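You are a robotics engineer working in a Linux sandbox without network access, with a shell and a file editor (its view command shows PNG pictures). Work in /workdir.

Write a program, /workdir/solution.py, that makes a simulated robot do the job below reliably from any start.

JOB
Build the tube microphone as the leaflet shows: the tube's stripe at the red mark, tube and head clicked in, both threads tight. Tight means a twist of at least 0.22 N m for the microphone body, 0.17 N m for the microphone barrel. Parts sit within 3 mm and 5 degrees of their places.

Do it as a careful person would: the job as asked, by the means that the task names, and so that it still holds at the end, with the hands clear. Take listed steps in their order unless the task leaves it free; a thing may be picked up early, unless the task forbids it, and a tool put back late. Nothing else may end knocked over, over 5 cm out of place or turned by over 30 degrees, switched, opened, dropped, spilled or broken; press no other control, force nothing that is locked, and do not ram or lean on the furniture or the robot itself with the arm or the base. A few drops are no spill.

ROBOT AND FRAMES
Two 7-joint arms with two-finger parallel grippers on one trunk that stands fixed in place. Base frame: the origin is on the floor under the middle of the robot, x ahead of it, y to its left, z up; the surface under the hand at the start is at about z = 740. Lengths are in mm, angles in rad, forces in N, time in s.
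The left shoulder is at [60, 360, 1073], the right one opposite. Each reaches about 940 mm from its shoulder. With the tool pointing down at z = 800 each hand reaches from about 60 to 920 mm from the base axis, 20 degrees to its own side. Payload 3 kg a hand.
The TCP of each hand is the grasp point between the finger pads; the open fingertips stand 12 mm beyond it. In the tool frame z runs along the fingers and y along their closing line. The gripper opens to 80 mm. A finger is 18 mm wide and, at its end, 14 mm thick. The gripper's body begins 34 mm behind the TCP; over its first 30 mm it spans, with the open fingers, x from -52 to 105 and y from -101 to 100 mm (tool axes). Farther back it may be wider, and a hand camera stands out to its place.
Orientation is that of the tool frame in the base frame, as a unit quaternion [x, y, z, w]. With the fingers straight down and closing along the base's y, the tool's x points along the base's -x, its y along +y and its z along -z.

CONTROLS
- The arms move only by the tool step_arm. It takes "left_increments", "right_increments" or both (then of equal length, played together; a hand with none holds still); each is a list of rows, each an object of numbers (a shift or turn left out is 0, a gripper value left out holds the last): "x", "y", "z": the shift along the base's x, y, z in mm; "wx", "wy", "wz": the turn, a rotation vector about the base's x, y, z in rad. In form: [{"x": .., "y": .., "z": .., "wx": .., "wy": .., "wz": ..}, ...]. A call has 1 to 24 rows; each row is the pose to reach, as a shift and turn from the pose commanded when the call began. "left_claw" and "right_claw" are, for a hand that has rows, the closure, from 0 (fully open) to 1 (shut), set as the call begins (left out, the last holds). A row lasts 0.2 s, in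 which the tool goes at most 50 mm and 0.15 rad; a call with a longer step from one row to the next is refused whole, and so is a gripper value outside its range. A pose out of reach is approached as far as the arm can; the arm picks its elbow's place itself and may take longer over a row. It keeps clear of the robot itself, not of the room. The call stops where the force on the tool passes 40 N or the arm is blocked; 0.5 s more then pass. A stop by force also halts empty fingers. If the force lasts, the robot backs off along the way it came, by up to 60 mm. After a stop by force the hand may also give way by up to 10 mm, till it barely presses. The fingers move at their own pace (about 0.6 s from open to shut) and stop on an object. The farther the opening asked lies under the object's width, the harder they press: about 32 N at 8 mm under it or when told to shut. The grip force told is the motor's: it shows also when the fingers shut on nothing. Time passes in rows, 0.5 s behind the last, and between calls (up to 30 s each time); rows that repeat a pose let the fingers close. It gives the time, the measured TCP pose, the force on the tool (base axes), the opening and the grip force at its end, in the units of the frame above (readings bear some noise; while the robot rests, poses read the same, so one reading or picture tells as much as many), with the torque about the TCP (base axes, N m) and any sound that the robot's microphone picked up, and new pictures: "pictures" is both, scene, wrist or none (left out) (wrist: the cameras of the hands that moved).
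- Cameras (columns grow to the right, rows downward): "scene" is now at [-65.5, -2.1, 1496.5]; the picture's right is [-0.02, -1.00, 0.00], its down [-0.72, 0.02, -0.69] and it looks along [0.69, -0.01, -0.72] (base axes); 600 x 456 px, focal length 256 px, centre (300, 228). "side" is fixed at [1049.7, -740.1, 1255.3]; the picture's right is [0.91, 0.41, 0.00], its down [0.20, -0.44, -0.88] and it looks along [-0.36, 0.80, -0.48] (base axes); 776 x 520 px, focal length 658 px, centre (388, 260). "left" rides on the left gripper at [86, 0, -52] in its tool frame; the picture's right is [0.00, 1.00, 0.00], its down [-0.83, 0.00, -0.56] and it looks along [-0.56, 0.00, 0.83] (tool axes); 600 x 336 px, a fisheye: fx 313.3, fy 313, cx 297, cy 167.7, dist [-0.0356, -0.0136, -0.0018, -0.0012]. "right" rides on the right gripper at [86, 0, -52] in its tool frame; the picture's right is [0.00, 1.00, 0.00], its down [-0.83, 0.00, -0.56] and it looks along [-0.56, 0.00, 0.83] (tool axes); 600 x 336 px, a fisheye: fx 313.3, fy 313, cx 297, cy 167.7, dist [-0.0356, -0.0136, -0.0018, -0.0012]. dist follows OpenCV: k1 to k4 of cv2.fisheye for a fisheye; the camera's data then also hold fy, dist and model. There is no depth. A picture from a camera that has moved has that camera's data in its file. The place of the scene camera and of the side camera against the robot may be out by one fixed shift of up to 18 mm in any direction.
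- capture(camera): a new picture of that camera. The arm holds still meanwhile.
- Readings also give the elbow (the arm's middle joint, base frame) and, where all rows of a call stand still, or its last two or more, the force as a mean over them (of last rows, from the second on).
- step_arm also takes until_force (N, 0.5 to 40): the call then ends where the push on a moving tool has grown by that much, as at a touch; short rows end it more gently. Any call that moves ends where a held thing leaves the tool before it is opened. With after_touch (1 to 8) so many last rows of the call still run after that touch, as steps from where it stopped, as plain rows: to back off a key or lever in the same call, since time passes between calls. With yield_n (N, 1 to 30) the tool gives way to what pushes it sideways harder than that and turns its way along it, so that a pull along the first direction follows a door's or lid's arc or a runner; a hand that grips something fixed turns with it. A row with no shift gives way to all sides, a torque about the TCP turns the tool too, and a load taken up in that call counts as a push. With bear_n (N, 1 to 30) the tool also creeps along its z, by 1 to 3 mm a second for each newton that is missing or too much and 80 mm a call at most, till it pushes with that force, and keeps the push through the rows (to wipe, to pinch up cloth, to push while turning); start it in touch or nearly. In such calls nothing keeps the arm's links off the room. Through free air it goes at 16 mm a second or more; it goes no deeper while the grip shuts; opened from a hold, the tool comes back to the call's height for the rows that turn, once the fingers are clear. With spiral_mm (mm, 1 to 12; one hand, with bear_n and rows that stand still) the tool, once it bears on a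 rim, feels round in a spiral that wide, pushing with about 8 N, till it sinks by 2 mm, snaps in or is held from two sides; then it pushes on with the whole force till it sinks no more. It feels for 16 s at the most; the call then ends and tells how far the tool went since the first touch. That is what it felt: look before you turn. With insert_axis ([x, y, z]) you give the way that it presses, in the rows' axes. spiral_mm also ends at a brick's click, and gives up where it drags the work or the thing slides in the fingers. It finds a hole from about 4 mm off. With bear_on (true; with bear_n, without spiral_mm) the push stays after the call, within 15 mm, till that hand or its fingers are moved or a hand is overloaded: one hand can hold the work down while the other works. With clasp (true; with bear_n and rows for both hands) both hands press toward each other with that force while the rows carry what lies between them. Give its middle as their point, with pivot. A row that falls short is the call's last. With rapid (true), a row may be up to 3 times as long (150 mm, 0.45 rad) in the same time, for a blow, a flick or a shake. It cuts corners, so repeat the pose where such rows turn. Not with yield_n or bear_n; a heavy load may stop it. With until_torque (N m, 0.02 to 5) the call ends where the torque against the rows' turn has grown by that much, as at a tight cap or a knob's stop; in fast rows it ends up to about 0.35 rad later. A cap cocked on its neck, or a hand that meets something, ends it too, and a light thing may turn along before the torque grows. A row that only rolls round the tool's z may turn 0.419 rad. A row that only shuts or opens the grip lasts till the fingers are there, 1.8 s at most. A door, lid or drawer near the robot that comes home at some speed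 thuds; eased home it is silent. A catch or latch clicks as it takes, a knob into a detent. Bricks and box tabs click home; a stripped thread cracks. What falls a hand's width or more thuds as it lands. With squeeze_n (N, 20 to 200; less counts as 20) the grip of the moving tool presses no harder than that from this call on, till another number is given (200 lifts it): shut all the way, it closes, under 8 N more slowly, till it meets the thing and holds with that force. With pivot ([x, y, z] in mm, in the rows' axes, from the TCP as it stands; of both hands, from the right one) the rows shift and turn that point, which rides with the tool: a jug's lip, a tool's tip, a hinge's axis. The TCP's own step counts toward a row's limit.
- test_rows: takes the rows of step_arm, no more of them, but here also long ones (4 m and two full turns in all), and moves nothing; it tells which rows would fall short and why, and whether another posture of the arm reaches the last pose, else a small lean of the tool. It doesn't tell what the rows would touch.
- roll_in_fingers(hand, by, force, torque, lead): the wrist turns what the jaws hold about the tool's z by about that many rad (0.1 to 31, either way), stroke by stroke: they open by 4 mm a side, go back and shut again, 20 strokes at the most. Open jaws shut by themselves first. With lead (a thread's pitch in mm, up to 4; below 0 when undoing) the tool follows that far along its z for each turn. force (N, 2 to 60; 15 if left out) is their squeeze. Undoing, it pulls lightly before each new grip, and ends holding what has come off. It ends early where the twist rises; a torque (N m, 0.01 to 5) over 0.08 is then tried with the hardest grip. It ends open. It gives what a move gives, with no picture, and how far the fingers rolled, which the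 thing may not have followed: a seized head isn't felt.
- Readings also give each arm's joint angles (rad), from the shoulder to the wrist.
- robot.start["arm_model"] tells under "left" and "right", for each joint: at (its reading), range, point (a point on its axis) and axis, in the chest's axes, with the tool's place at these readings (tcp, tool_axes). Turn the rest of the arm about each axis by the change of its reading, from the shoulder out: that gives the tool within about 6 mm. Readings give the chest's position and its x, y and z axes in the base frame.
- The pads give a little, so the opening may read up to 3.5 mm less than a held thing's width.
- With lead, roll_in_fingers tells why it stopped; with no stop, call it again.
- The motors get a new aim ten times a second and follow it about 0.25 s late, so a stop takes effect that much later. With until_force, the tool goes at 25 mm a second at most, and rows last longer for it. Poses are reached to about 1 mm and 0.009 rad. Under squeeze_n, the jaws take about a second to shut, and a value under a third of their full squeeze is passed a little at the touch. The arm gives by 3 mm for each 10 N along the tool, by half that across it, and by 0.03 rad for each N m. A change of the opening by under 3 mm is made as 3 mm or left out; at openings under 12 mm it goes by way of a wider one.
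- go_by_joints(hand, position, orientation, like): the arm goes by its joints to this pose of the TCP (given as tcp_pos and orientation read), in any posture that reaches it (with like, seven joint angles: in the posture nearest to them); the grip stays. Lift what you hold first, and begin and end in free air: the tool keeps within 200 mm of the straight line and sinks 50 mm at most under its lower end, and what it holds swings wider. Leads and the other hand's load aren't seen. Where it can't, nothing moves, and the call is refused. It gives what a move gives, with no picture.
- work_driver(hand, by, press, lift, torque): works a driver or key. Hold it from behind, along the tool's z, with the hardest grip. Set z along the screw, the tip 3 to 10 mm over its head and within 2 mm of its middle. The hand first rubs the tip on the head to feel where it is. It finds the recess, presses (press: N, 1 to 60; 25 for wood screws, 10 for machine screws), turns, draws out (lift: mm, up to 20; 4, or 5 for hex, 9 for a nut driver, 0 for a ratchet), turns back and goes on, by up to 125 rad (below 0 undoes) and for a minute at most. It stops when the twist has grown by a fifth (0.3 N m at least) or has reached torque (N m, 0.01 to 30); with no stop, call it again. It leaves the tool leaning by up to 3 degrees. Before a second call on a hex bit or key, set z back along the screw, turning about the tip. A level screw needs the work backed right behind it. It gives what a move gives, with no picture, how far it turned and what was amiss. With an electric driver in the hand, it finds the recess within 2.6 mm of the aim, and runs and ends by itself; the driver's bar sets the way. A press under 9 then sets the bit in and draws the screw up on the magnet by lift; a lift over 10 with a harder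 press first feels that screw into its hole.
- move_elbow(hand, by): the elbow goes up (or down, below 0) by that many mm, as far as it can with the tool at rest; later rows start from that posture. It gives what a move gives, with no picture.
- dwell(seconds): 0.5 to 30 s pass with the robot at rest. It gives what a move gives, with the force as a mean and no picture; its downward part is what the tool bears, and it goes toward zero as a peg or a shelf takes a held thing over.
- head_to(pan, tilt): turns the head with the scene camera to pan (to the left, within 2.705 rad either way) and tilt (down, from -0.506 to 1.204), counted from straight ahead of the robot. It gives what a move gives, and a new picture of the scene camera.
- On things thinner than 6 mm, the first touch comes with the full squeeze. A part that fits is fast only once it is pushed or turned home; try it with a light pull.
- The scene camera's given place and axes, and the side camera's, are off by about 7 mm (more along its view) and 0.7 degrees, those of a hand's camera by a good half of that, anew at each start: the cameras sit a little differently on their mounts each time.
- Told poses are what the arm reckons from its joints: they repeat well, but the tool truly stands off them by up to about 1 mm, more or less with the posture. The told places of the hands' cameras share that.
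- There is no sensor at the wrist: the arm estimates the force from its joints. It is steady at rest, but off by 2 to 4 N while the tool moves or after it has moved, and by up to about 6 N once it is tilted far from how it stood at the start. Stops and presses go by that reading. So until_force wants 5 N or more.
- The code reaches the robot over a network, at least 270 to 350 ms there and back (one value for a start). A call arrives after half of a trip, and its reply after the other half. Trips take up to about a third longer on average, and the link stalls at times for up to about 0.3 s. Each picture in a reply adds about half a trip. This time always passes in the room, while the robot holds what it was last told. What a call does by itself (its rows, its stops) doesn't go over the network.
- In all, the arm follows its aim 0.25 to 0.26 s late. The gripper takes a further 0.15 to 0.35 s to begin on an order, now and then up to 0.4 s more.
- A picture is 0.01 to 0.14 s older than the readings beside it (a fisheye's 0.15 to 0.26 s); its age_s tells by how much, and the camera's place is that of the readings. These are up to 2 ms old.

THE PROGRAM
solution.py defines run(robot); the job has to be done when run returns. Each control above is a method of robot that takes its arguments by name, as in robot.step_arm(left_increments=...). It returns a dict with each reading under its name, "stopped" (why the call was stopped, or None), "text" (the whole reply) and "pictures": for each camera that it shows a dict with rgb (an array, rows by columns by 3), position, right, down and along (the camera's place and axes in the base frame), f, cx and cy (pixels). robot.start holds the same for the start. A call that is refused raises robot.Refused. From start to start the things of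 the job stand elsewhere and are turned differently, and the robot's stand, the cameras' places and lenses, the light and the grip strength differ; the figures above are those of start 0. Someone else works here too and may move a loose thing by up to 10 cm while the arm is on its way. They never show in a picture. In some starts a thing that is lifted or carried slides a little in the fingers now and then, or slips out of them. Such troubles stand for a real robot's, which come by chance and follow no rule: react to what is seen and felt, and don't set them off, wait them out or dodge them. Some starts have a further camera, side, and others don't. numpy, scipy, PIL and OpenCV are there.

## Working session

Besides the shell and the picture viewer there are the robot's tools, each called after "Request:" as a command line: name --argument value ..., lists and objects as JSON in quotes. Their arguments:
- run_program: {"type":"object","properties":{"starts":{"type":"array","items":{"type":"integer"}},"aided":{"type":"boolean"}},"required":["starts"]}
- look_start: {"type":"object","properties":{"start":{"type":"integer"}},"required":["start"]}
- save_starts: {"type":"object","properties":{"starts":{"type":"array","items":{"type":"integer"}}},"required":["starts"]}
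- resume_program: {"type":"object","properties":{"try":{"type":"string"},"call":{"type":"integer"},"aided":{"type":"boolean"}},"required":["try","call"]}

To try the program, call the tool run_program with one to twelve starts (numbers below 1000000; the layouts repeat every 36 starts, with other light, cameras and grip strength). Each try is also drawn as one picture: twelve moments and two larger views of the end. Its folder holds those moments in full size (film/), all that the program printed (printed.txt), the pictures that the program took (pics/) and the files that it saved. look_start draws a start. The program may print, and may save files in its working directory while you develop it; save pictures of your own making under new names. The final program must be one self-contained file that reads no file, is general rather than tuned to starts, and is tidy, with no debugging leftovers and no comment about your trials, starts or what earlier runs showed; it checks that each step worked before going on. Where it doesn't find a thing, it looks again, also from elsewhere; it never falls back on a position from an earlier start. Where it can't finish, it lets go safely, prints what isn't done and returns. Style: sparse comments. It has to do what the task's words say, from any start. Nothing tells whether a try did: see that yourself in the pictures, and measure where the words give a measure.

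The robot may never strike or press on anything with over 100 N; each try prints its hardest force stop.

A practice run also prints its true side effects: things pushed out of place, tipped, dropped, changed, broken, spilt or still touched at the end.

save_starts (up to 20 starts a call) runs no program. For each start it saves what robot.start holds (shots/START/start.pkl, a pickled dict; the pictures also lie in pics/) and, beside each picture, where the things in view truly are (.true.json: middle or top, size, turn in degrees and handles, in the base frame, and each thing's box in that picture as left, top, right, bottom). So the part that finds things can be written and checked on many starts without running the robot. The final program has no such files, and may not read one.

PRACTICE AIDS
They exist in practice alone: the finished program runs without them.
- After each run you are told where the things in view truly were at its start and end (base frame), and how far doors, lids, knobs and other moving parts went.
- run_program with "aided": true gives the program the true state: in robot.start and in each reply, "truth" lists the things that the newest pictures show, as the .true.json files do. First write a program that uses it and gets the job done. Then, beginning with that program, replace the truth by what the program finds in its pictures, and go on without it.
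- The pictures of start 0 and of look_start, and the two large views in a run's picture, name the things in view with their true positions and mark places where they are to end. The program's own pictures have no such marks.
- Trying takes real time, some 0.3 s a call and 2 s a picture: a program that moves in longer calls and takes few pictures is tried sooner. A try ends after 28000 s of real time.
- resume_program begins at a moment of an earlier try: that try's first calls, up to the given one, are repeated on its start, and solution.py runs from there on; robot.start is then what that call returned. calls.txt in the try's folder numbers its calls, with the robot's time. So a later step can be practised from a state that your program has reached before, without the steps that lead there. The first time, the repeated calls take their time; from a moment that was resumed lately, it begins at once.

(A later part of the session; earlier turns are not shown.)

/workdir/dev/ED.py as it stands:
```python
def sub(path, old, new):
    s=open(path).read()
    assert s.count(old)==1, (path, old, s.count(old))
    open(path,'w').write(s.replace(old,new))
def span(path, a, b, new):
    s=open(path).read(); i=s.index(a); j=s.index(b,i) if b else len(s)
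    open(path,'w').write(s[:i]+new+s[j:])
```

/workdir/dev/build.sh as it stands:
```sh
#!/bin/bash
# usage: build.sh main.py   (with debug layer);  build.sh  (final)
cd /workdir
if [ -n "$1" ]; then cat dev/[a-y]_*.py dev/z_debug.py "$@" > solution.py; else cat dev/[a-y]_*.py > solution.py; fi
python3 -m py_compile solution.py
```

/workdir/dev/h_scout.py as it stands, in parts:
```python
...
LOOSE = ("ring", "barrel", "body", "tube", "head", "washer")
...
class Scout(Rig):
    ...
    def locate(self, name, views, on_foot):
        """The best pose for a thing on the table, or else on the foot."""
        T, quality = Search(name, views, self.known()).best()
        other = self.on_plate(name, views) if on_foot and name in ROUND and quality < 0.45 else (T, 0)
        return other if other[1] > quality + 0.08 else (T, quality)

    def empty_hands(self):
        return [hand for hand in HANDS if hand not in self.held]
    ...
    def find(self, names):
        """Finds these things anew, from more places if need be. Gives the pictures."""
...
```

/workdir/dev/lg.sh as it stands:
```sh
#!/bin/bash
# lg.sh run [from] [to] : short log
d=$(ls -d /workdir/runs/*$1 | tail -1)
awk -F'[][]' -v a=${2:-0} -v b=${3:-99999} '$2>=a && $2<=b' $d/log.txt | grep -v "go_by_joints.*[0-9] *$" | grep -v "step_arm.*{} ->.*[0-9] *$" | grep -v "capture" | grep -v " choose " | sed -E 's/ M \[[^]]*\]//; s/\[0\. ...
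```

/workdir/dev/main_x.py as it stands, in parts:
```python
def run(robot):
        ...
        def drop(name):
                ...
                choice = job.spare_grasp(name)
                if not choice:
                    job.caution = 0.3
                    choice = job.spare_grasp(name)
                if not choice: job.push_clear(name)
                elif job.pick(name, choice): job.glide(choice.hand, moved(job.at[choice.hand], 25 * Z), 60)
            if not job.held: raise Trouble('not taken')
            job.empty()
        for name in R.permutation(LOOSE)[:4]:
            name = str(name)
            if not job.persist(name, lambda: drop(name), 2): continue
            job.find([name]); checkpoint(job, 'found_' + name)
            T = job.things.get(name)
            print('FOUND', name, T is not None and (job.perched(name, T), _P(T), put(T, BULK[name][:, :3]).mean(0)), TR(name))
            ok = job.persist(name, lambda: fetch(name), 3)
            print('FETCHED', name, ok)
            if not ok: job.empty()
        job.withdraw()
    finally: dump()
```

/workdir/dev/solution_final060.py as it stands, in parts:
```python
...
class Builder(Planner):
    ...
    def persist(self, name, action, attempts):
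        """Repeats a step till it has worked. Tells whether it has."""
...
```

```bash
cd /workdir/dev; python3 - <<'E'
from ED import *
sub('h_scout.py','return other if other[1] > quality + 0.08 else (T, quality)\n\n    def empty','return other if other[1] > max(quality + 0.08, 0.38) else (T, quality)\n\n    def empty')
sub('main_x.py',"""            if not job.persist(name, lambda: drop(name), 2): continue
""","""            if not job.persist(name, lambda: drop(name), 1):
                job.persist(name, job.empty, 1); job.find([n for n in LOOSE if n not in job.things]); continue
""")
sub('main_x.py',"R.permutation(LOOSE)[:4]","['washer', *R.permutation(LOOSE[:5])[:3]][::-1]")
E
cd ..; dev/build.sh dev/main_x.py
```

```text
(no output)
```

Request:
run_program --starts '[344,347,348,349]' --aided true

```text
start 344: the program ran to its end; ended at 1026 s after 471 calls; force stops 1, the hardest at 40 N; side effects: none; picture: runs/063_start344/film.png
truly, at the start (base frame, mm): microphone foot middle [814.0, 91.0, 762.0], turned 131.0 degrees; shock washer middle [555.0, -47.0, 747.0], turned 90.0 degrees; tube damper ring middle [516.0, 332.0, 746.0], turned -114.0 degrees; pop shield middle [590.0, 432.0, 852.0], turned 90.0 degrees; microphone body middle [574.0, 214.0, 764.0], turned 140.0 degrees; microphone tube middle [752.0, 273.0, 756.0], turned -147.0 degrees; microphone barrel middle [631.0, 63.0, 766.0], turned 30.0 degrees; capsule head middle [790.0, 411.0, 765.0], turned -29.0 degrees; leaflet middle [361.0, 80.0, 873.0], turned 90.0 degrees
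truly, at the end (base frame, mm): microphone foot middle [621.0, -158.0, 762.0], turned -153.0 degrees; shock washer middle [439.0, -300.0, 747.0], turned 46.0 degrees; tube damper ring middle [769.0, -30.0, 746.0], turned 172.0 degrees; pop shield middle [590.0, 432.0, 852.0], turned 90.0 degrees; microphone body middle [663.0, -115.0, 793.0], turned 98.0 degrees; microphone tube middle [752.0, 273.0, 756.0], turned -147.0 degrees; microphone barrel middle [631.0, 63.0, 766.0], turned 30.0 degrees; capsule head middle [790.0, 411.0, 765.0], turned -29.0 degrees; drum head middle [440.0, -555.0, 809.0], turned -90.0 degrees
[49] Trouble with the foot: stopped in row 3 (left hand): the force on the tool passed its limit at 40 N (the readings are from after the stop); the commanded pose is now the measured one.
[139] Trouble with the foot: the foot isn't where it was.
[175] Trouble with the tube: no pick.
[245] FOUND ring (np.True_, '[ 599.35 -135.44  760.44] hd -0 tilt 1', array([ 599.29, -135.37,  765.43])) TRUE ring [600.0, -135.0, 765.0] yaw 170.0 tilt 0 z [759.0, 771.0]
[265] FETCHED ring True
[307] FOUND body (np.True_, '[ 662.07 -102.83  806.71] hd 50 tilt 172', array([ 663.96, -100.55,  784.84])) TRUE body [663.0, -114.0, 793.0] yaw 101.0 tilt 35 z [753.0, 833.0]
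[323] Trouble with the body: not taken.
[364] Trouble with the body: the body isn't where it was.
[409] Trouble with the body: the body isn't where it was.
[409] FETCHED body False
[450] FOUND washer (np.True_, '[ 620.86 -180.7   757.42] hd -154 tilt 2', array([ 620.67, -180.39,  767.41])) TRUE washer [621.0, -180.0, 766.0] yaw 60.0 tilt 0 z [759.0, 773.0]
[468] FETCHED washer True
[471] calls 471 real 923

start 347: the program ran to its end; ended at 1087 s after 421 calls; force stops 0; side effects: none; picture: runs/063_start347/film.png
truly, at the start (base frame, mm): microphone foot middle [746.0, -52.0, 762.0], turned -152.0 degrees; shock washer middle [703.0, 86.0, 747.0], turned 40.0 degrees; tube damper ring middle [573.0, 44.0, 746.0], turned 5.0 degrees; pop shield middle [590.0, 432.0, 852.0], turned 90.0 degrees; microphone body middle [697.0, -186.0, 764.0], turned -8.0 degrees; microphone tube middle [670.0, 311.0, 756.0], turned 171.0 degrees; microphone barrel middle [609.0, -243.0, 766.0], turned 69.0 degrees; capsule head middle [793.0, 339.0, 765.0], turned 40.0 degrees; leaflet middle [410.0, 97.0, 873.0], turned 91.0 degrees; drum head middle [440.0, -555.0, 809.0], turned -90.0 degrees
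truly, at the end (base frame, mm): microphone foot middle [746.0, -52.0, 762.0], turned -152.0 degrees; shock washer middle [716.0, -85.0, 780.0], turned 52.0 degrees; tube damper ring middle [573.0, 44.0, 746.0], turned 5.0 degrees; pop shield middle [590.0, 432.0, 852.0], turned 90.0 degrees; microphone body middle [737.0, -175.0, 766.0], turned 33.0 degrees; microphone tube middle [454.0, -258.0, 756.0], turned 15.0 degrees; microphone barrel middle [586.0, -324.0, 766.0], turned 161.0 degrees; capsule head middle [793.0, 339.0, 765.0], turned 40.0 degrees; drum head middle [440.0, -555.0, 809.0], turned -90.0 degrees
[77] FOUND body (np.True_, '[745.72 -92.87 788.  ] hd -60 tilt 180', array([745.72, -92.87, 765.93])) TRUE body [741.0, -87.0, 792.0] yaw -12.0 tilt 28 z [759.0, 825.0]
[81] Trouble with the body: the body isn't where it was.
[121] Trouble with the body: the body isn't where it was.
[181] Trouble with the body: not taken.
[181] FETCHED body False
[198] Trouble with the tube: the left arm can't get there.
[231] Trouble with the barrel: the barrel isn't where it was.
[300] FOUND washer (np.False_, '[768.73 672.12 761.8 ] hd -99 tilt 90', array([767.19, 662.24, 761.81])) TRUE washer [716.0, -85.0, 780.0] yaw 52.0 tilt 55 z [753.0, 808.0]
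[318] Trouble with the washer: no hand can take the washer.
[372] Trouble with the washer: no hand can take the washer.
[417] Trouble with the washer: no hand can take the washer.
[417] FETCHED washer False
[421] calls 421 real 969

start 348: the program ran to its end; ended at 840 s after 393 calls; force stops 1, the hardest at 40 N; side effects: none; picture: runs/063_start348/film.png
truly, at the start (base frame, mm): microphone foot middle [792.0, -191.0, 762.0], turned 19.0 degrees; shock washer middle [825.0, -337.0, 747.0], turned -93.0 degrees; tube damper ring middle [845.0, -63.0, 746.0], turned -17.0 degrees; pop shield middle [640.0, 282.0, 852.0], turned 90.0 degrees; microphone body middle [618.0, -91.0, 764.0], turned -171.0 degrees; microphone tube middle [626.0, 43.0, 756.0], turned -70.0 degrees; microphone barrel middle [608.0, -335.0, 766.0], turned -39.0 degrees; capsule head middle [805.0, 47.0, 765.0], turned -112.0 degrees; leaflet middle [405.0, -92.0, 873.0], turned 91.0 degrees; drum head middle [490.0, -705.0, 809.0], turned -90.0 degrees
truly, at the end (base frame, mm): microphone foot middle [736.0, -143.0, 762.0], turned 92.0 degrees; shock washer middle [711.0, 30.0, 747.0], turned -51.0 degrees; tube damper ring middle [589.0, -90.0, 746.0], turned -60.0 degrees; pop shield middle [640.0, 282.0, 852.0], turned 90.0 degrees; microphone body middle [469.0, 270.0, 764.0], turned -105.0 degrees; microphone tube middle [596.0, 52.0, 756.0], turned 136.0 degrees; microphone barrel middle [608.0, -335.0, 766.0], turned -39.0 degrees; capsule head middle [805.0, 47.0, 765.0], turned -112.0 degrees; drum head middle [490.0, -705.0, 809.0], turned -90.0 degrees
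[64] Trouble with the foot: stopped in row 3 (right hand): the force on the tool passed its limit at 40 N (the readings are from after the stop); the commanded pose is now the measured one.
[141] FOUND tube (np.True_, '[716.4  -64.21 775.34] hd -159 tilt 95', array([692.24, -73.58, 772.92])) TRUE tube [696.0, -71.0, 774.0] yaw -105.0 tilt 98 z [750.0, 798.0]
[158] FETCHED tube True
[199] FOUND body (np.True_, '[ 694.71 -152.65  789.81] hd -89 tilt 176', array([ 694.73, -154.25,  767.81])) TRUE body [694.0, -154.0, 783.0] yaw 174.0 tilt 0 z [759.0, 807.0]
[223] FETCHED body True
[268] FOUND ring (np.True_, '[ 765.07 -127.04  758.42] hd 0 tilt 2', array([ 765.04, -126.83,  763.42])) TRUE ring [765.0, -127.0, 765.0] yaw -32.0 tilt 0 z [759.0, 771.0]
[283] Trouble with the ring: the fingers didn't get hold of the ring.
[331] FETCHED ring True
[373] FOUND washer (np.True_, '[ 776.16 -109.41  757.58] hd 92 tilt 1', array([ 776.11, -109.28,  767.58])) TRUE washer [775.0, -110.0, 766.0] yaw -63.0 tilt 0 z [759.0, 773.0]
[391] FETCHED washer True
[393] calls 393 real 841

start 349: the program ran to its end; ended at 1233 s after 514 calls; force stops 0; side effects: none; picture: runs/063_start349/film.png
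truly, at the start (base frame, mm): microphone foot middle [492.0, 45.0, 762.0], turned -94.0 degrees; shock washer middle [771.0, 12.0, 747.0], turned -133.0 degrees; tube damper ring middle [725.0, -124.0, 746.0], turned -177.0 degrees; pop shield middle [760.0, -432.0, 852.0], turned -90.0 degrees; microphone body middle [650.0, 113.0, 764.0], turned -174.0 degrees; microphone tube middle [686.0, -250.0, 756.0], turned 146.0 degrees; microphone barrel middle [685.0, -34.0, 766.0], turned -88.0 degrees; capsule head middle [897.0, -312.0, 760.0], turned 160.0 degrees
truly, at the end (base frame, mm): microphone foot middle [492.0, 45.0, 762.0], turned -94.0 degrees; shock washer middle [471.0, 270.0, 747.0], turned -163.0 degrees; tube damper ring middle [725.0, -124.0, 746.0], turned -177.0 degrees; pop shield middle [760.0, -432.0, 852.0], turned -90.0 degrees; microphone body middle [681.0, 150.0, 764.0], turned -60.0 degrees; microphone tube middle [542.0, 425.0, 756.0], turned -37.0 degrees; microphone barrel middle [685.0, -34.0, 766.0], turned -88.0 degrees; capsule head middle [558.0, -184.0, 760.0], turned -135.0 degrees
[70] FOUND head (np.True_, '[464.14  40.91 784.32] hd -144 tilt 68', array([468.12,  43.85, 782.34])) TRUE head [473.0, 47.0, 779.0] yaw -77.0 tilt 66 z [733.0, 826.0]
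[91] FETCHED head True
[135] FOUND tube (np.False_, '[549.44 445.15 758.07] hd -114 tilt 96', array([539.07, 421.44, 755.34])) TRUE tube [542.0, 425.0, 756.0] yaw -37.0 tilt 96 z [730.0, 782.0]
[135] Trouble with the tube: no hand can take the tube.
[176] Trouble with the tube: no hand can take the tube.
[216] Trouble with the tube: no hand can take the tube.
[216] FETCHED tube False
[259] FOUND body (np.True_, '[489.08  32.89 805.85] hd 34 tilt 175', array([490.64,  33.93, 783.87])) TRUE body [490.0, 30.0, 792.0] yaw 171.0 tilt 26 z [758.0, 826.0]
[274] Trouble with the body: the body isn't where it was.
[374] FETCHED body True
[418] FOUND washer (np.True_, '[510.57  19.29 763.98] hd -94 tilt 3', array([510.62,  19.77, 773.97])) TRUE washer [512.0, 19.0, 776.0] yaw 176.0 tilt 29 z [755.0, 796.0]
[424] Trouble with the washer: the washer isn't where it was.
[459] Trouble with the washer: the washer isn't where it was.
[512] FETCHED washer True
[514] calls 514 real 1074
```

```bash
cd /workdir/dev; W=200 ./lg.sh 063_start344 20 145 | grep -v " fit " | grep -E "foot_course|PRINT|sight_work|stopped|best foot" | cut -c1-260; echo; W=200 ./lg.sh 063_start349 112 180 | grep -v " fit " | cut -c1-200 | head -40
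```

```text
[25] best foot q 0.60 [814.61 92.44 740. ] hd 131 tilt 0
[30] foot_course [814.61 92.44 740. ] hd 131 tilt 0 -> [(1, 5, '[790.34 45.62 740. ] hd 174 tilt 0'), (4, 8, '[728.28 -48.43 740. ] hd 119 tilt 0')]
[33] sight_work [813.78 91.19 739.76] hd 131 tilt 0 TRUE foot [814.0, 91.0, 762.0] yaw 131.0 tilt 0 z [740.0, 785.0]
[36] sight_work [813.78 90.99 740.06] hd 131 tilt 0 TRUE foot [814.0, 91.0, 762.0] yaw 131.0 tilt 0 z [740.0, 785.0]
[47] t120 step_arm left [ -3.33 -18.36 0. -0. 0. 0.15] {} -> [739.7 60.4 773.8] F [-0.7 3.7 1.1] w 26.0 34.2 stopped in row 3 (left hand): the force on the tool passed its limit at 40 N (the readings 
[49] PRINT Trouble with the foot: stopped in row 3 (left hand): the force on the tool passed its limit at 40 N (the readings are from after the stop); the commanded pose is now the measured one.
[75] foot_course [789.61 51.9 740. ] hd 170 tilt 0 -> [(4, 8, '[720.83 -37.34 740. ] hd 115 tilt 0')]
[81] sight_work [789.22 52.27 739.32] hd 170 tilt 0 TRUE foot [790.0, 51.0, 762.0] yaw 170.0 tilt 0 z [740.0, 785.0]
[84] sight_work [789.13 51.78 740.17] hd 170 tilt 0 TRUE foot [790.0, 51.0, 762.0] yaw 170.0 tilt 0 z [740.0, 785.0]
[101] sight_work [721.16 -36.4 739.52] hd 116 tilt 0 TRUE foot [722.0, -36.0, 762.0] yaw 116.0 tilt 0 z [740.0, 785.0]
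[101] foot_course [721.16 -36.4 739.52] hd 116 tilt 0 -> [(1, 10, '[ 685.23 -127.74 739.52] hd -158 tilt 0'), (3, 3, '[ 634.99 -147.53 739.52] hd -158 tilt 0')]
[107] sight_work [722.16 -37.11 739.86] hd 116 tilt 0 TRUE foot [722.0, -36.0, 762.0] yaw 116.0 tilt 0 z [740.0, 785.0]
[110] sight_work [721.63 -36.49 740.23] hd 116 tilt 0 TRUE foot [722.0, -36.0, 762.0] yaw 116.0 tilt 0 z [740.0, 785.0]
[129] sight_work [ 685.2 -127.57 739.94] hd -158 tilt 0 TRUE foot [685.0, -128.0, 762.0] yaw -159.0 tilt 0 z [740.0, 785.0]
[136] sight_work [ 684.99 -127.44 739.91] hd -159 tilt 0 TRUE foot [685.0, -128.0, 762.0] yaw -159.0 tilt 0 z [740.0, 785.0]
[139] PRINT Trouble with the foot: the foot isn't where it was.

[112] DROPPED TRUE tube [542.0, 425.0, 756.0] yaw -37.0 tilt 96 z [730.0, 782.0] TRUE foot [492.0, 45.0, 762.0] yaw -94.0 tilt 0 z [740.0, 785.0]
[112] DONE tube True TRUE tube [542.0, 425.0, 756.0] yaw -37.0 tilt 96 z [730.0, 782.0]
[135] best tube q 0.38 [549.44 445.15 758.07] hd -114 tilt 96
[135] best tube q 0.27 [486.82 1.58 766.22] hd 88 tilt 93
[135] CHECKPOINT found_tube
[135] PRINT FOUND tube (np.False_, '[549.44 445.15 758.07] hd -114 tilt 96', array([539.07, 421.44, 755.34])) TRUE tube [542.0, 425.0, 756.0] yaw -37.0 tilt 96 z [730.0, 782.0]
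[135] CHECKPOINT tube
[135] PRINT Trouble with the tube: no hand can take the tube.
[166] best tube q 0.38 [549.47 444.55 758.13] hd -114 tilt 96
[166] best tube q 0.26 [486.92 1.45 765.64] hd 85 tilt 95
[166] best head q 0.50 [ 550.08 -176.59 764.6 ] hd 140 tilt 66
[176] spot tube True [549.35 445.14 757.63] hd -113 tilt 96
[176] PRINT Trouble with the tube: no hand can take the tube.
```

View /workdir/runs/063_start349/film.png

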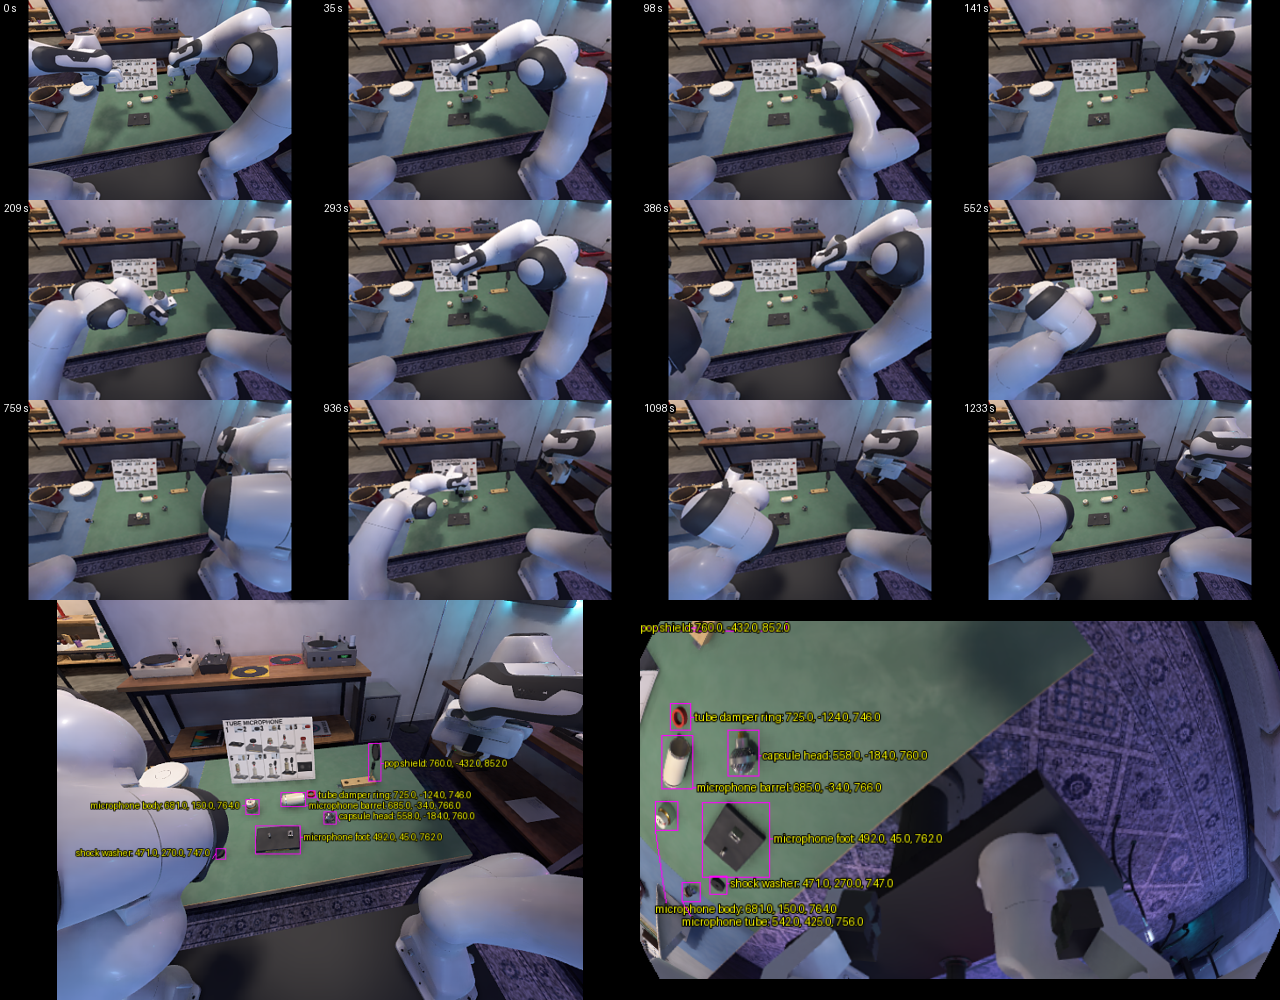

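```bash
cd /workdir/dev; W=200 ./lg.sh 063_start344 126 200 | cut -c1-240 | grep -v "best \|choose" | head -60
```

```text
[127] t276 step_arm right {'right_claw': 0.47} -> [ 637.3 -147. 774.4] F [-2.3 -0.5 0.5] w 42.0 0.0 
[129] fit group <lambda> 0.90 at [ 685.2 -127.57 739.94] moved [ 0.53 -0.58 -0.06] [ 0. 0. -0.11]
[129] sight_work [ 685.2 -127.57 739.94] hd -158 tilt 0 TRUE foot [685.0, -128.0, 762.0] yaw -159.0 tilt 0 z [740.0, 785.0]
[133] t287 step_arm left {'left_claw': 0.57} -> [ 400. 519.9 1129.7] F [ 0.4 -0.2 -0.2] w 33.5 0.0 
[136] fit group <lambda> 0.83 at [ 684.99 -127.44 739.91] moved [ 0.15 -0.2 -0.09] [-0. 0. -0.31]
[136] sight_work [ 684.99 -127.44 739.91] hd -159 tilt 0 TRUE foot [685.0, -128.0, 762.0] yaw -159.0 tilt 0 z [740.0, 785.0]
[139] fit group <lambda> 0.13 at [ 683.22 -129.55 740.07] moved [2.41 1.32 0.07] [ 0. -0. 2.45]
[139] PRINT Trouble with the foot: the foot isn't where it was.
[166] foot_course [ 620.75 -158.77 740. ] hd -153 tilt 0 -> []
[166] DONE foot True TRUE foot [621.0, -158.0, 762.0] yaw -153.0 tilt 0 z [740.0, 785.0]
[166] CHECKPOINT tube
[169] t365 step_arm left {'left_claw': 0.39} -> [ 400.5 520.7 1130.1] F [1. 0.9 1.2] w 48.5 0.0 
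[172] spot tube True [770.14 262.88 757.57] hd 151 tilt 96
[175] spot tube True [755.5 271.44 758.17] hd -29 tilt 96
[175] PRINT Trouble with the tube: no pick.
[175] DONE tube False TRUE tube [752.0, 273.0, 756.0] yaw -147.0 tilt 96 z [732.0, 779.0]
[175] CHECKPOINT tube
[175] DONE tube True TRUE tube [752.0, 273.0, 756.0] yaw -147.0 tilt 96 z [732.0, 779.0]
[197] CHECKPOINT ring
[200] t427 step_arm left {'left_claw': 0.31} -> [ 399.9 520. 1130.2] F [0.5 0.8 0.3] w 54.5 0.0 
```

```bash
cd /workdir/dev; mkdir -p old9; cp [a-k]_*.py old9/; cat all.sh; timeout 500 ./all.sh mock.py 4 20 2>&1 | tail -12; cd ..; dev/build.sh; cp solution.py dev/solution_final064.py; wc solution.py; python3 -m pyflakes solution.py 2>&1 | head
```

```text
#!/bin/bash
# all.sh script [starts...]
f=$1; shift; L=("$@"); [ ${#L[@]} = 0 ] && L=($(seq 0 35))
printf '%s\n' "${L[@]}" | OMP_NUM_THREADS=1 OPENBLAS_NUM_THREADS=1 xargs -P2 -n2 python3 $f | sort -n -s
 4 53 343 d21.3(4s) | Ss-2 | Bt-8 | d4.0(22s) | Bs+3 | d1.0(14s) | St-1 | Bt-3 | d0.0(2s)
20 17 303 d23.0(3s) | Bt+1 | Bs+5 | d2.0(4s) | fetch tube | fetch head
  2067  12655 102031 solution.py
python3.13: No module named pyflakes
```

Request:
run_program --starts '[367,368,369,370,371,372,373,374,375,376,377,378]'

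```text
start 367: the program ran to its end; ended at 833 s after 366 calls; force stops 0; side effects: none; picture: runs/064_start367/film.png
truly, at the start (base frame, mm): microphone foot middle [654.0, -41.0, 762.0], turned -5.0 degrees; shock washer middle [695.0, 171.0, 747.0], turned -116.0 degrees; tube damper ring middle [578.0, 211.0, 746.0], turned 127.0 degrees; pop shield middle [590.0, 432.0, 852.0], turned 90.0 degrees; microphone body middle [598.0, -182.0, 764.0], turned -84.0 degrees; microphone tube middle [803.0, 258.0, 756.0], turned -50.0 degrees; microphone barrel middle [675.0, -285.0, 766.0], turned 127.0 degrees; capsule head middle [636.0, 360.0, 769.0], turned -1.0 degrees; leaflet middle [382.0, 10.0, 873.0], turned 94.0 degrees; drum head middle [440.0, -555.0, 809.0], turned -90.0 degrees
truly, at the end (base frame, mm): microphone foot middle [652.0, -41.0, 762.0], turned -6.0 degrees; shock washer middle [622.0, -37.0, 766.0], turned -137.0 degrees; tube damper ring middle [622.0, -38.0, 844.0], turned 92.0 degrees; pop shield middle [704.0, -46.0, 871.0], turned -5.0 degrees; microphone body middle [622.0, -38.0, 797.0], turned 21.0 degrees; microphone tube middle [622.0, -38.0, 843.0], turned 20.0 degrees; microphone barrel middle [622.0, -38.0, 851.0], turned -100.0 degrees; capsule head middle [622.0, -38.0, 928.0], turned -6.0 degrees; drum head middle [440.0, -555.0, 809.0], turned -90.0 degrees
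The microphone is built.

start 368: the program ran to its end; ended at 805 s after 350 calls; force stops 1, the hardest at 41 N; side effects: none; picture: runs/064_start368/film.png
truly, at the start (base frame, mm): microphone foot middle [508.0, -121.0, 762.0], turned 147.0 degrees; shock washer middle [505.0, -303.0, 747.0], turned -9.0 degrees; tube damper ring middle [750.0, -115.0, 746.0], turned 121.0 degrees; pop shield middle [710.0, -582.0, 852.0], turned -90.0 degrees; microphone body middle [590.0, 93.0, 764.0], turned -17.0 degrees; microphone tube middle [588.0, -287.0, 756.0], turned -5.0 degrees; microphone barrel middle [739.0, 8.0, 766.0], turned -12.0 degrees; capsule head middle [611.0, -478.0, 765.0], turned 167.0 degrees
truly, at the end (base frame, mm): microphone foot middle [507.0, -122.0, 762.0], turned 147.0 degrees; shock washer middle [532.0, -138.0, 766.0], turned 3.0 degrees; tube damper ring middle [532.0, -138.0, 844.0], turned 57.0 degrees; pop shield middle [464.0, -93.0, 871.0], turned -33.0 degrees; microphone body middle [532.0, -138.0, 797.0], turned 72.0 degrees; microphone tube middle [532.0, -138.0, 843.0], turned 73.0 degrees; microphone barrel middle [532.0, -138.0, 851.0], turned 57.0 degrees; capsule head middle [533.0, -138.0, 928.0], turned -32.0 degrees; leaflet middle [541.0, 690.0, 873.0], turned 90.0 degrees
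The microphone is built.

start 369: the program ran to its end; ended at 944 s after 419 calls; force stops 0; side effects: none; picture: runs/064_start369/film.png
truly, at the start (base frame, mm): microphone foot middle [768.0, 1.0, 762.0], turned -86.0 degrees; shock washer middle [677.0, -181.0, 747.0], turned 158.0 degrees; tube damper ring middle [754.0, -157.0, 746.0], turned -82.0 degrees; pop shield middle [590.0, 332.0, 852.0], turned 90.0 degrees; microphone body middle [542.0, -41.0, 764.0], turned 86.0 degrees; microphone tube middle [801.0, 160.0, 756.0], turned -35.0 degrees; microphone barrel middle [593.0, -328.0, 766.0], turned 76.0 degrees; capsule head middle [748.0, 295.0, 765.0], turned -139.0 degrees; leaflet middle [368.0, -16.0, 873.0], turned 89.0 degrees
truly, at the end (base frame, mm): microphone foot middle [682.0, -24.0, 762.0], turned -129.0 degrees; shock washer middle [701.0, 0.0, 766.0], turned -180.0 degrees; tube damper ring middle [701.0, -1.0, 844.0], turned -112.0 degrees; pop shield middle [649.0, -65.0, 871.0], turned 51.0 degrees; microphone body middle [701.0, -1.0, 797.0], turned 128.0 degrees; microphone tube middle [701.0, -1.0, 843.0], turned 129.0 degrees; microphone barrel middle [701.0, -1.0, 851.0], turned -97.0 degrees; capsule head middle [701.0, -1.0, 928.0], turned 107.0 degrees; drum head middle [440.0, -655.0, 809.0], turned -90.0 degrees
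Trouble with the ring: the ring doesn't sit in its place.
The microphone is built.

start 370: the program ran to its end; ended at 843 s after 366 calls; force stops 0; side effects: none; picture: runs/064_start370/film.png
truly, at the start (base frame, mm): microphone foot middle [678.0, 0.0, 762.0], turned 128.0 degrees; shock washer middle [843.0, -32.0, 747.0], turned 114.0 degrees; tube damper ring middle [790.0, 343.0, 746.0], turned 50.0 degrees; pop shield middle [640.0, 382.0, 852.0], turned 90.0 degrees; microphone body middle [776.0, -223.0, 764.0], turned -114.0 degrees; microphone tube middle [655.0, 174.0, 756.0], turned -103.0 degrees; microphone barrel middle [552.0, -282.0, 766.0], turned 172.0 degrees; capsule head middle [517.0, 353.0, 765.0], turned 129.0 degrees; leaflet middle [415.0, 30.0, 873.0], turned 88.0 degrees
truly, at the end (base frame, mm): microphone foot middle [626.0, -94.0, 762.0], turned 84.0 degrees; shock washer middle [856.0, 17.0, 747.0], turned 113.0 degrees; tube damper ring middle [790.0, 343.0, 746.0], turned 50.0 degrees; pop shield middle [640.0, 382.0, 852.0], turned 90.0 degrees; microphone body middle [776.0, -223.0, 764.0], turned -114.0 degrees; microphone tube middle [655.0, 174.0, 756.0], turned -103.0 degrees; microphone barrel middle [552.0, -282.0, 766.0], turned 172.0 degrees; capsule head middle [517.0, 353.0, 765.0], turned 129.0 degrees; drum head middle [490.0, -605.0, 809.0], turned -90.0 degrees
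Trouble with the washer: no hand can take the washer.
Trouble with the washer: no hand can take the washer.
Trouble with the washer: no hand can take the washer.
Trouble with the washer: no hand can take the washer.
Trouble with the washer: no hand can take the washer.
Trouble with the washer: no hand can take the washer.
Trouble with the washer: no hand can take the washer.
Trouble with the washer: no hand can take the washer.
Stopped: the washer couldn't be put in place.
Not fitted: washer, body, tube, ring, barrel, head, shield.

start 371: the program ran to its end; ended at 936 s after 400 calls; force stops 0; side effects: none; picture: runs/064_start371/film.png
truly, at the start (base frame, mm): microphone foot middle [561.0, 23.0, 762.0], turned 16.0 degrees; shock washer middle [563.0, 390.0, 747.0], turned 122.0 degrees; tube damper ring middle [429.0, -233.0, 746.0], turned 4.0 degrees; pop shield middle [710.0, -382.0, 852.0], turned -90.0 degrees; microphone body middle [743.0, -107.0, 764.0], turned 48.0 degrees; microphone tube middle [570.0, -175.0, 756.0], turned -103.0 degrees; microphone barrel middle [783.0, 238.0, 766.0], turned 54.0 degrees; capsule head middle [634.0, -312.0, 765.0], turned 100.0 degrees; leaflet middle [926.0, -75.0, 873.0], turned -96.0 degrees
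truly, at the end (base frame, mm): microphone foot middle [558.0, 21.0, 762.0], turned 14.0 degrees; shock washer middle [528.0, 15.0, 766.0], turned 46.0 degrees; tube damper ring middle [529.0, 14.0, 844.0], turned 14.0 degrees; pop shield middle [608.0, 34.0, 871.0], turned -167.0 degrees; microphone body middle [529.0, 14.0, 797.0], turned -35.0 degrees; microphone tube middle [529.0, 14.0, 843.0], turned -37.0 degrees; microphone barrel middle [529.0, 14.0, 851.0], turned 85.0 degrees; capsule head middle [529.0, 14.0, 927.0], turned -109.0 degrees
Trouble with the shield: the shield has slipped out of the fingers.
The microphone is built.

start 372: the program ran to its end; ended at 956 s after 438 calls; force stops 0; side effects: none; picture: runs/064_start372/film.png
truly, at the start (base frame, mm): microphone foot middle [409.0, -155.0, 762.0], turned 91.0 degrees; shock washer middle [547.0, 39.0, 747.0], turned 56.0 degrees; tube damper ring middle [656.0, -123.0, 746.0], turned 9.0 degrees; pop shield middle [660.0, -332.0, 852.0], turned -90.0 degrees; microphone body middle [358.0, 128.0, 764.0], turned 18.0 degrees; microphone tube middle [550.0, -166.0, 756.0], turned -51.0 degrees; microphone barrel middle [617.0, 146.0, 766.0], turned -71.0 degrees; capsule head middle [597.0, -276.0, 765.0], turned -134.0 degrees; leaflet middle [881.0, 23.0, 873.0], turned -91.0 degrees
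truly, at the end (base frame, mm): microphone foot middle [406.0, -157.0, 762.0], turned 89.0 degrees; shock washer middle [405.0, -187.0, 766.0], turned 57.0 degrees; tube damper ring middle [406.0, -187.0, 844.0], turned 35.0 degrees; pop shield middle [408.0, -105.0, 871.0], turned -91.0 degrees; microphone body middle [406.0, -187.0, 797.0], turned -24.0 degrees; microphone tube middle [406.0, -187.0, 843.0], turned -25.0 degrees; microphone barrel middle [406.0, -187.0, 851.0], turned -100.0 degrees; capsule head middle [406.0, -187.0, 928.0], turned 36.0 degrees
Trouble with the ring: the fingers didn't get hold of the ring.
Trouble with the ring: the ring doesn't sit in its place.
The microphone is built.

start 373: the program ran to its end; ended at 1040 s after 472 calls; force stops 0; side effects: none; picture: runs/064_start373/film.png
truly, at the start (base frame, mm): microphone foot middle [634.0, 33.0, 762.0], turned 131.0 degrees; shock washer middle [456.0, -90.0, 747.0], turned 82.0 degrees; tube damper ring middle [402.0, -14.0, 746.0], turned -153.0 degrees; pop shield middle [660.0, -432.0, 852.0], turned -90.0 degrees; microphone body middle [402.0, 194.0, 764.0], turned -52.0 degrees; microphone tube middle [505.0, -341.0, 756.0], turned 142.0 degrees; microphone barrel middle [529.0, -189.0, 766.0], turned -75.0 degrees; capsule head middle [419.0, -304.0, 765.0], turned -2.0 degrees; leaflet middle [868.0, -180.0, 873.0], turned -83.0 degrees
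truly, at the end (base frame, mm): microphone foot middle [633.0, 32.0, 762.0], turned 130.0 degrees; shock washer middle [652.0, 9.0, 766.0], turned 113.0 degrees; tube damper ring middle [653.0, 9.0, 844.0], turned -160.0 degrees; pop shield middle [600.0, 71.0, 871.0], turned -49.0 degrees; microphone body middle [653.0, 9.0, 797.0], turned -173.0 degrees; microphone tube middle [653.0, 9.0, 843.0], turned -175.0 degrees; microphone barrel middle [653.0, 9.0, 851.0], turned -83.0 degrees; capsule head middle [653.0, 9.0, 928.0], turned 48.0 degrees
Trouble with the body: the body has slipped out of the fingers.
Trouble with the tube: the tube isn't where it was.
Trouble with the tube: the tube isn't where it was.
Trouble with the ring: the ring doesn't sit in its place.
The microphone is built.

start 374: the program ran to its end; ended at 984 s after 438 calls; force stops 0; side effects: none; picture: runs/064_start374/film.png
truly, at the start (base frame, mm): microphone foot middle [756.0, 131.0, 762.0], turned -129.0 degrees; shock washer middle [653.0, -86.0, 747.0], turned -29.0 degrees; tube damper ring middle [793.0, 362.0, 746.0], turned 92.0 degrees; pop shield middle [590.0, 482.0, 852.0], turned 90.0 degrees; microphone body middle [542.0, -38.0, 764.0], turned 56.0 degrees; microphone tube middle [568.0, 238.0, 756.0], turned -129.0 degrees; microphone barrel middle [835.0, -167.0, 766.0], turned 103.0 degrees; capsule head middle [529.0, 316.0, 770.0], turned -176.0 degrees; leaflet middle [355.0, 136.0, 873.0], turned 89.0 degrees; drum head middle [440.0, -505.0, 809.0], turned -90.0 degrees
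truly, at the end (base frame, mm): microphone foot middle [755.0, 131.0, 762.0], turned -129.0 degrees; shock washer middle [773.0, 154.0, 766.0], turned -9.0 degrees; tube damper ring middle [774.0, 154.0, 844.0], turned 67.0 degrees; pop shield middle [722.0, 90.0, 871.0], turned 51.0 degrees; microphone body middle [774.0, 154.0, 797.0], turned -171.0 degrees; microphone tube middle [774.0, 154.0, 843.0], turned -171.0 degrees; microphone barrel middle [774.0, 154.0, 851.0], turned -102.0 degrees; capsule head middle [774.0, 154.0, 928.0], turned 100.0 degrees; drum head middle [440.0, -505.0, 809.0], turned -90.0 degrees; drum shell middle [495.0, -790.0, 790.0], turned -90.0 degrees
Trouble with the tube: the fingers didn't get hold of the tube.
Trouble with the ring: no hand can take the ring.
The microphone is built.

start 375: the program ran to its end; ended at 1211 s after 544 calls; force stops 0; side effects: none; picture: runs/064_start375/film.png
truly, at the start (base frame, mm): microphone foot middle [836.0, 240.0, 762.0], turned -99.0 degrees; shock washer middle [854.0, -21.0, 747.0], turned -85.0 degrees; tube damper ring middle [658.0, 171.0, 746.0], turned 71.0 degrees; pop shield middle [590.0, 382.0, 852.0], turned 90.0 degrees; microphone body middle [665.0, -224.0, 764.0], turned -9.0 degrees; microphone tube middle [501.0, 313.0, 756.0], turned -90.0 degrees; microphone barrel middle [664.0, -60.0, 766.0], turned 149.0 degrees; capsule head middle [575.0, 431.0, 765.0], turned -3.0 degrees; leaflet middle [361.0, 30.0, 873.0], turned 90.0 degrees
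truly, at the end (base frame, mm): microphone foot middle [777.0, 283.0, 762.0], turned -161.0 degrees; shock washer middle [805.0, 293.0, 766.0], turned -69.0 degrees; tube damper ring middle [805.0, 292.0, 844.0], turned 98.0 degrees; pop shield middle [727.0, 267.0, 871.0], turned 19.0 degrees; microphone body middle [805.0, 293.0, 797.0], turned 146.0 degrees; microphone tube middle [805.0, 293.0, 843.0], turned 146.0 degrees; microphone barrel middle [805.0, 293.0, 851.0], turned -50.0 degrees; capsule head middle [805.0, 293.0, 928.0], turned -15.0 degrees; drum head middle [440.0, -605.0, 809.0], turned -90.0 degrees
Trouble with the body: the body isn't where it was.
The microphone is built.

start 376: the program ran to its end; ended at 1068 s after 495 calls; force stops 0; side effects: none; picture: runs/064_start376/film.png
truly, at the start (base frame, mm): microphone foot middle [789.0, -120.0, 762.0], turned 15.0 degrees; shock washer middle [816.0, 68.0, 747.0], turned 46.0 degrees; tube damper ring middle [759.0, 326.0, 746.0], turned 134.0 degrees; pop shield middle [590.0, 382.0, 852.0], turned 90.0 degrees; microphone body middle [613.0, -126.0, 764.0], turned 97.0 degrees; microphone tube middle [739.0, 202.0, 756.0], turned -174.0 degrees; microphone barrel middle [620.0, 53.0, 766.0], turned -67.0 degrees; capsule head middle [504.0, 190.0, 765.0], turned 168.0 degrees; leaflet middle [361.0, 30.0, 873.0], turned 90.0 degrees; drum head middle [440.0, -605.0, 809.0], turned -90.0 degrees
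truly, at the end (base frame, mm): microphone foot middle [700.0, -96.0, 762.0], turned -71.0 degrees; shock washer middle [690.0, -67.0, 766.0], turned 34.0 degrees; tube damper ring middle [691.0, -68.0, 844.0], turned 62.0 degrees; pop shield middle [718.0, -145.0, 871.0], turned -72.0 degrees; microphone body middle [691.0, -68.0, 797.0], turned 153.0 degrees; microphone tube middle [691.0, -68.0, 843.0], turned 153.0 degrees; microphone barrel middle [691.0, -68.0, 851.0], turned -87.0 degrees; capsule head middle [691.0, -67.0, 928.0], turned -115.0 degrees; drum head middle [440.0, -605.0, 809.0], turned -90.0 degrees
Trouble with the ring: the ring doesn't sit in its place.
The microphone is built.

start 377: the program ran to its end; ended at 1487 s after 681 calls; force stops 1, the hardest at 41 N; side effects: none; picture: runs/064_start377/film.png
truly, at the start (base frame, mm): microphone foot middle [643.0, -24.0, 762.0], turned -119.0 degrees; shock washer middle [823.0, -27.0, 747.0], turned 22.0 degrees; tube damper ring middle [771.0, 217.0, 746.0], turned -34.0 degrees; pop shield middle [590.0, 332.0, 852.0], turned 90.0 degrees; microphone body middle [645.0, -197.0, 764.0], turned -9.0 degrees; microphone tube middle [651.0, 179.0, 756.0], turned 157.0 degrees; microphone barrel middle [758.0, -233.0, 766.0], turned -14.0 degrees; capsule head middle [442.0, 258.0, 765.0], turned 19.0 degrees; leaflet middle [402.0, -44.0, 873.0], turned 96.0 degrees
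truly, at the end (base frame, mm): microphone foot middle [656.0, -16.0, 762.0], turned -149.0 degrees; shock washer middle [682.0, 0.0, 766.0], turned -43.0 degrees; tube damper ring middle [682.0, 0.0, 844.0], turned -69.0 degrees; pop shield middle [612.0, -43.0, 871.0], turned 31.0 degrees; microphone body middle [682.0, 0.0, 797.0], turned -169.0 degrees; microphone tube middle [682.0, 0.0, 843.0], turned -169.0 degrees; microphone barrel middle [682.0, 0.0, 851.0], turned -79.0 degrees; capsule head middle [682.0, 0.0, 927.0], turned -49.0 degrees; drum head middle [440.0, -655.0, 809.0], turned -90.0 degrees
Trouble with the washer: the washer doesn't go on.
Trouble with the washer: the washer doesn't go on.
Trouble with the body: the body doesn't get tight.
Trouble with the body: the foot isn't where it was.
Trouble with the head: the head isn't where it was.
The microphone is built.

start 378: the program ran to its end; ended at 824 s after 365 calls; force stops 0; side effects: none; picture: runs/064_start378/film.png
truly, at the start (base frame, mm): microphone foot middle [723.0, 25.0, 762.0], turned -8.0 degrees; shock washer middle [591.0, 183.0, 747.0], turned 82.0 degrees; tube damper ring middle [580.0, -360.0, 746.0], turned -116.0 degrees; pop shield middle [760.0, -332.0, 852.0], turned -90.0 degrees; microphone body middle [570.0, 34.0, 764.0], turned 173.0 degrees; microphone tube middle [834.0, -185.0, 756.0], turned 170.0 degrees; microphone barrel middle [620.0, 319.0, 766.0], turned -126.0 degrees; capsule head middle [689.0, -255.0, 765.0], turned 128.0 degrees
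truly, at the end (base frame, mm): microphone foot middle [705.0, -17.0, 762.0], turned -43.0 degrees; shock washer middle [683.0, 4.0, 766.0], turned 70.0 degrees; tube damper ring middle [683.0, 4.0, 844.0], turned -135.0 degrees; pop shield middle [743.0, -52.0, 871.0], turned 137.0 degrees; microphone body middle [683.0, 4.0, 797.0], turned 62.0 degrees; microphone tube middle [683.0, 4.0, 843.0], turned 63.0 degrees; microphone barrel middle [683.0, 4.0, 851.0], turned 46.0 degrees; capsule head middle [683.0, 4.0, 927.0], turned 11.0 degrees
The microphone is built.
```

```bash
cd /workdir; cat runs/064_start370/printed.txt | head -20; cut -c1-170 runs/064_start370/calls.txt | sed -n 1,130p; cat dev/Tpics.py
```

```text
Trouble with the washer: no hand can take the washer.
Trouble with the washer: no hand can take the washer.
Trouble with the washer: no hand can take the washer.
Trouble with the washer: no hand can take the washer.
Trouble with the washer: no hand can take the washer.
Trouble with the washer: no hand can take the washer.
Trouble with the washer: no hand can take the washer.
Trouble with the washer: no hand can take the washer.
Stopped: the washer couldn't be put in place.
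Not fitted: washer, body, tube, ring, barrel, head, shield.
1 1.7 s step_arm
2 3.4 s step_arm
3 5.6 s go_by_joints
4 7.2 s go_by_joints
5 7.6 s capture
6 9.8 s go_by_joints
7 11.5 s go_by_joints
8 11.9 s capture
9 15.3 s go_by_joints
10 18.4 s go_by_joints
11 18.9 s capture
12 21.0 s go_by_joints
13 21.4 s capture
14 24.5 s go_by_joints
15 26.6 s go_by_joints
16 28.6 s go_by_joints
17 29.0 s capture
18 31.7 s go_by_joints
19 32.0 s capture
20 35.5 s go_by_joints
21 38.7 s go_by_joints
22 39.1 s capture
23 41.3 s go_by_joints
24 41.6 s capture
25 73.8 s go_by_joints
26 75.8 s go_by_joints
27 77.8 s go_by_joints
28 80.5 s go_by_joints
29 82.5 s go_by_joints
30 83.1 s capture
31 88.2 s go_by_joints
32 90.2 s go_by_joints
33 92.8 s go_by_joints
34 94.6 s step_arm
35 97.2 s go_by_joints
36 99.7 s go_by_joints
37 100.0 s capture
38 101.9 s step_arm
39 103.2 s step_arm
40 103.6 s capture
41 115.4 s step_arm
42 118.7 s go_by_joints
43 121.7 s go_by_joints
44 125.3 s go_by_joints
45 128.2 s go_by_joints
46 128.5 s capture
47 131.2 s go_by_joints
48 133.5 s go_by_joints
49 133.9 s capture
50 136.9 s go_by_joints
51 139.9 s go_by_joints
52 140.3 s capture
53 143.0 s go_by_joints
54 143.5 s capture
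55 145.9 s go_by_joints
56 148.0 s go_by_joints
57 149.9 s go_by_joints
58 150.2 s capture
59 152.4 s go_by_joints
60 154.4 s go_by_joints
61 154.7 s capture
62 157.2 s go_by_joints
63 159.4 s go_by_joints
64 161.6 s go_by_joints
65 161.9 s capture
66 164.3 s go_by_joints
67 166.4 s go_by_joints
68 168.7 s go_by_joints
69 169.1 s capture
70 174.9 s go_by_joints
71 176.8 s go_by_joints
72 179.7 s go_by_joints
73 181.7 s go_by_joints
74 182.1 s capture
75 192.7 s step_arm
76 196.9 s go_by_joints
77 197.4 s capture
78 200.0 s go_by_joints
79 202.4 s go_by_joints
80 202.8 s capture
81 205.9 s go_by_joints
82 208.7 s go_by_joints
83 209.0 s capture
84 212.2 s go_by_joints
85 212.7 s capture
86 215.0 s go_by_joints
87 217.9 s go_by_joints
88 220.7 s go_by_joints
89 223.6 s go_by_joints
90 224.0 s capture
91 226.8 s go_by_joints
92 227.2 s capture
93 231.2 s go_by_joints
94 234.2 s go_by_joints
95 234.5 s capture
96 237.7 s go_by_joints
97 238.0 s capture
98 244.7 s go_by_joints
99 247.8 s go_by_joints
100 249.9 s go_by_joints
101 251.9 s go_by_joints
102 252.3 s capture
103 262.7 s step_arm
104 265.1 s go_by_joints
105 267.5 s go_by_joints
106 269.9 s go_by_joints
107 270.3 s capture
108 271.8 s go_by_joints
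109 274.2 s go_by_joints
110 276.6 s go_by_joints
111 279.0 s go_by_joints
112 281.4 s go_by_joints
113 282.7 s go_by_joints
114 283.0 s capture
115 286.3 s go_by_joints
116 289.3 s go_by_joints
117 289.8 s capture
118 292.2 s go_by_joints
119 294.5 s go_by_joints
120 296.6 s go_by_joints
121 297.0 s capture
122 299.0 s go_by_joints
123 300.7 s go_by_joints
124 302.7 s go_by_joints
125 303.0 s capture
126 306.5 s go_by_joints
127 306.9 s capture
128 310.1 s go_by_joints
129 313.2 s go_by_joints
130 313.5 s capture
import sys,glob,os
from PIL import Image, ImageDraw
def pics(run):
    d=glob.glob(f'/workdir/runs/*{run}')[-1]
    caps=[int(l.split()[0]) for l in open(d+'/calls.txt') if l.strip().endswith('capture')]
    fs=sorted(f for f in glob.glob(d+'/pics/*.png') if not os.path.basename(f).startswith('000'))
    assert len(caps)==len(fs),(len(caps),len(fs))
    return dict(zip(caps,fs))
if __name__=='__main__':
    m=pics(sys.argv[1]); ns=list(map(int,sys.argv[2:]))
    im=Image.new('RGB',(1200,336*((len(ns)+1)//2)))
    for k,n in enumerate(ns):
        p=Image.open(m[n]).convert('RGB'); ImageDraw.Draw(p).text((4,4),str(n),fill='yellow'); im.paste(p,(600*(k%2),336*(k//2)))
    im.save('/tmp/a.png')
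```

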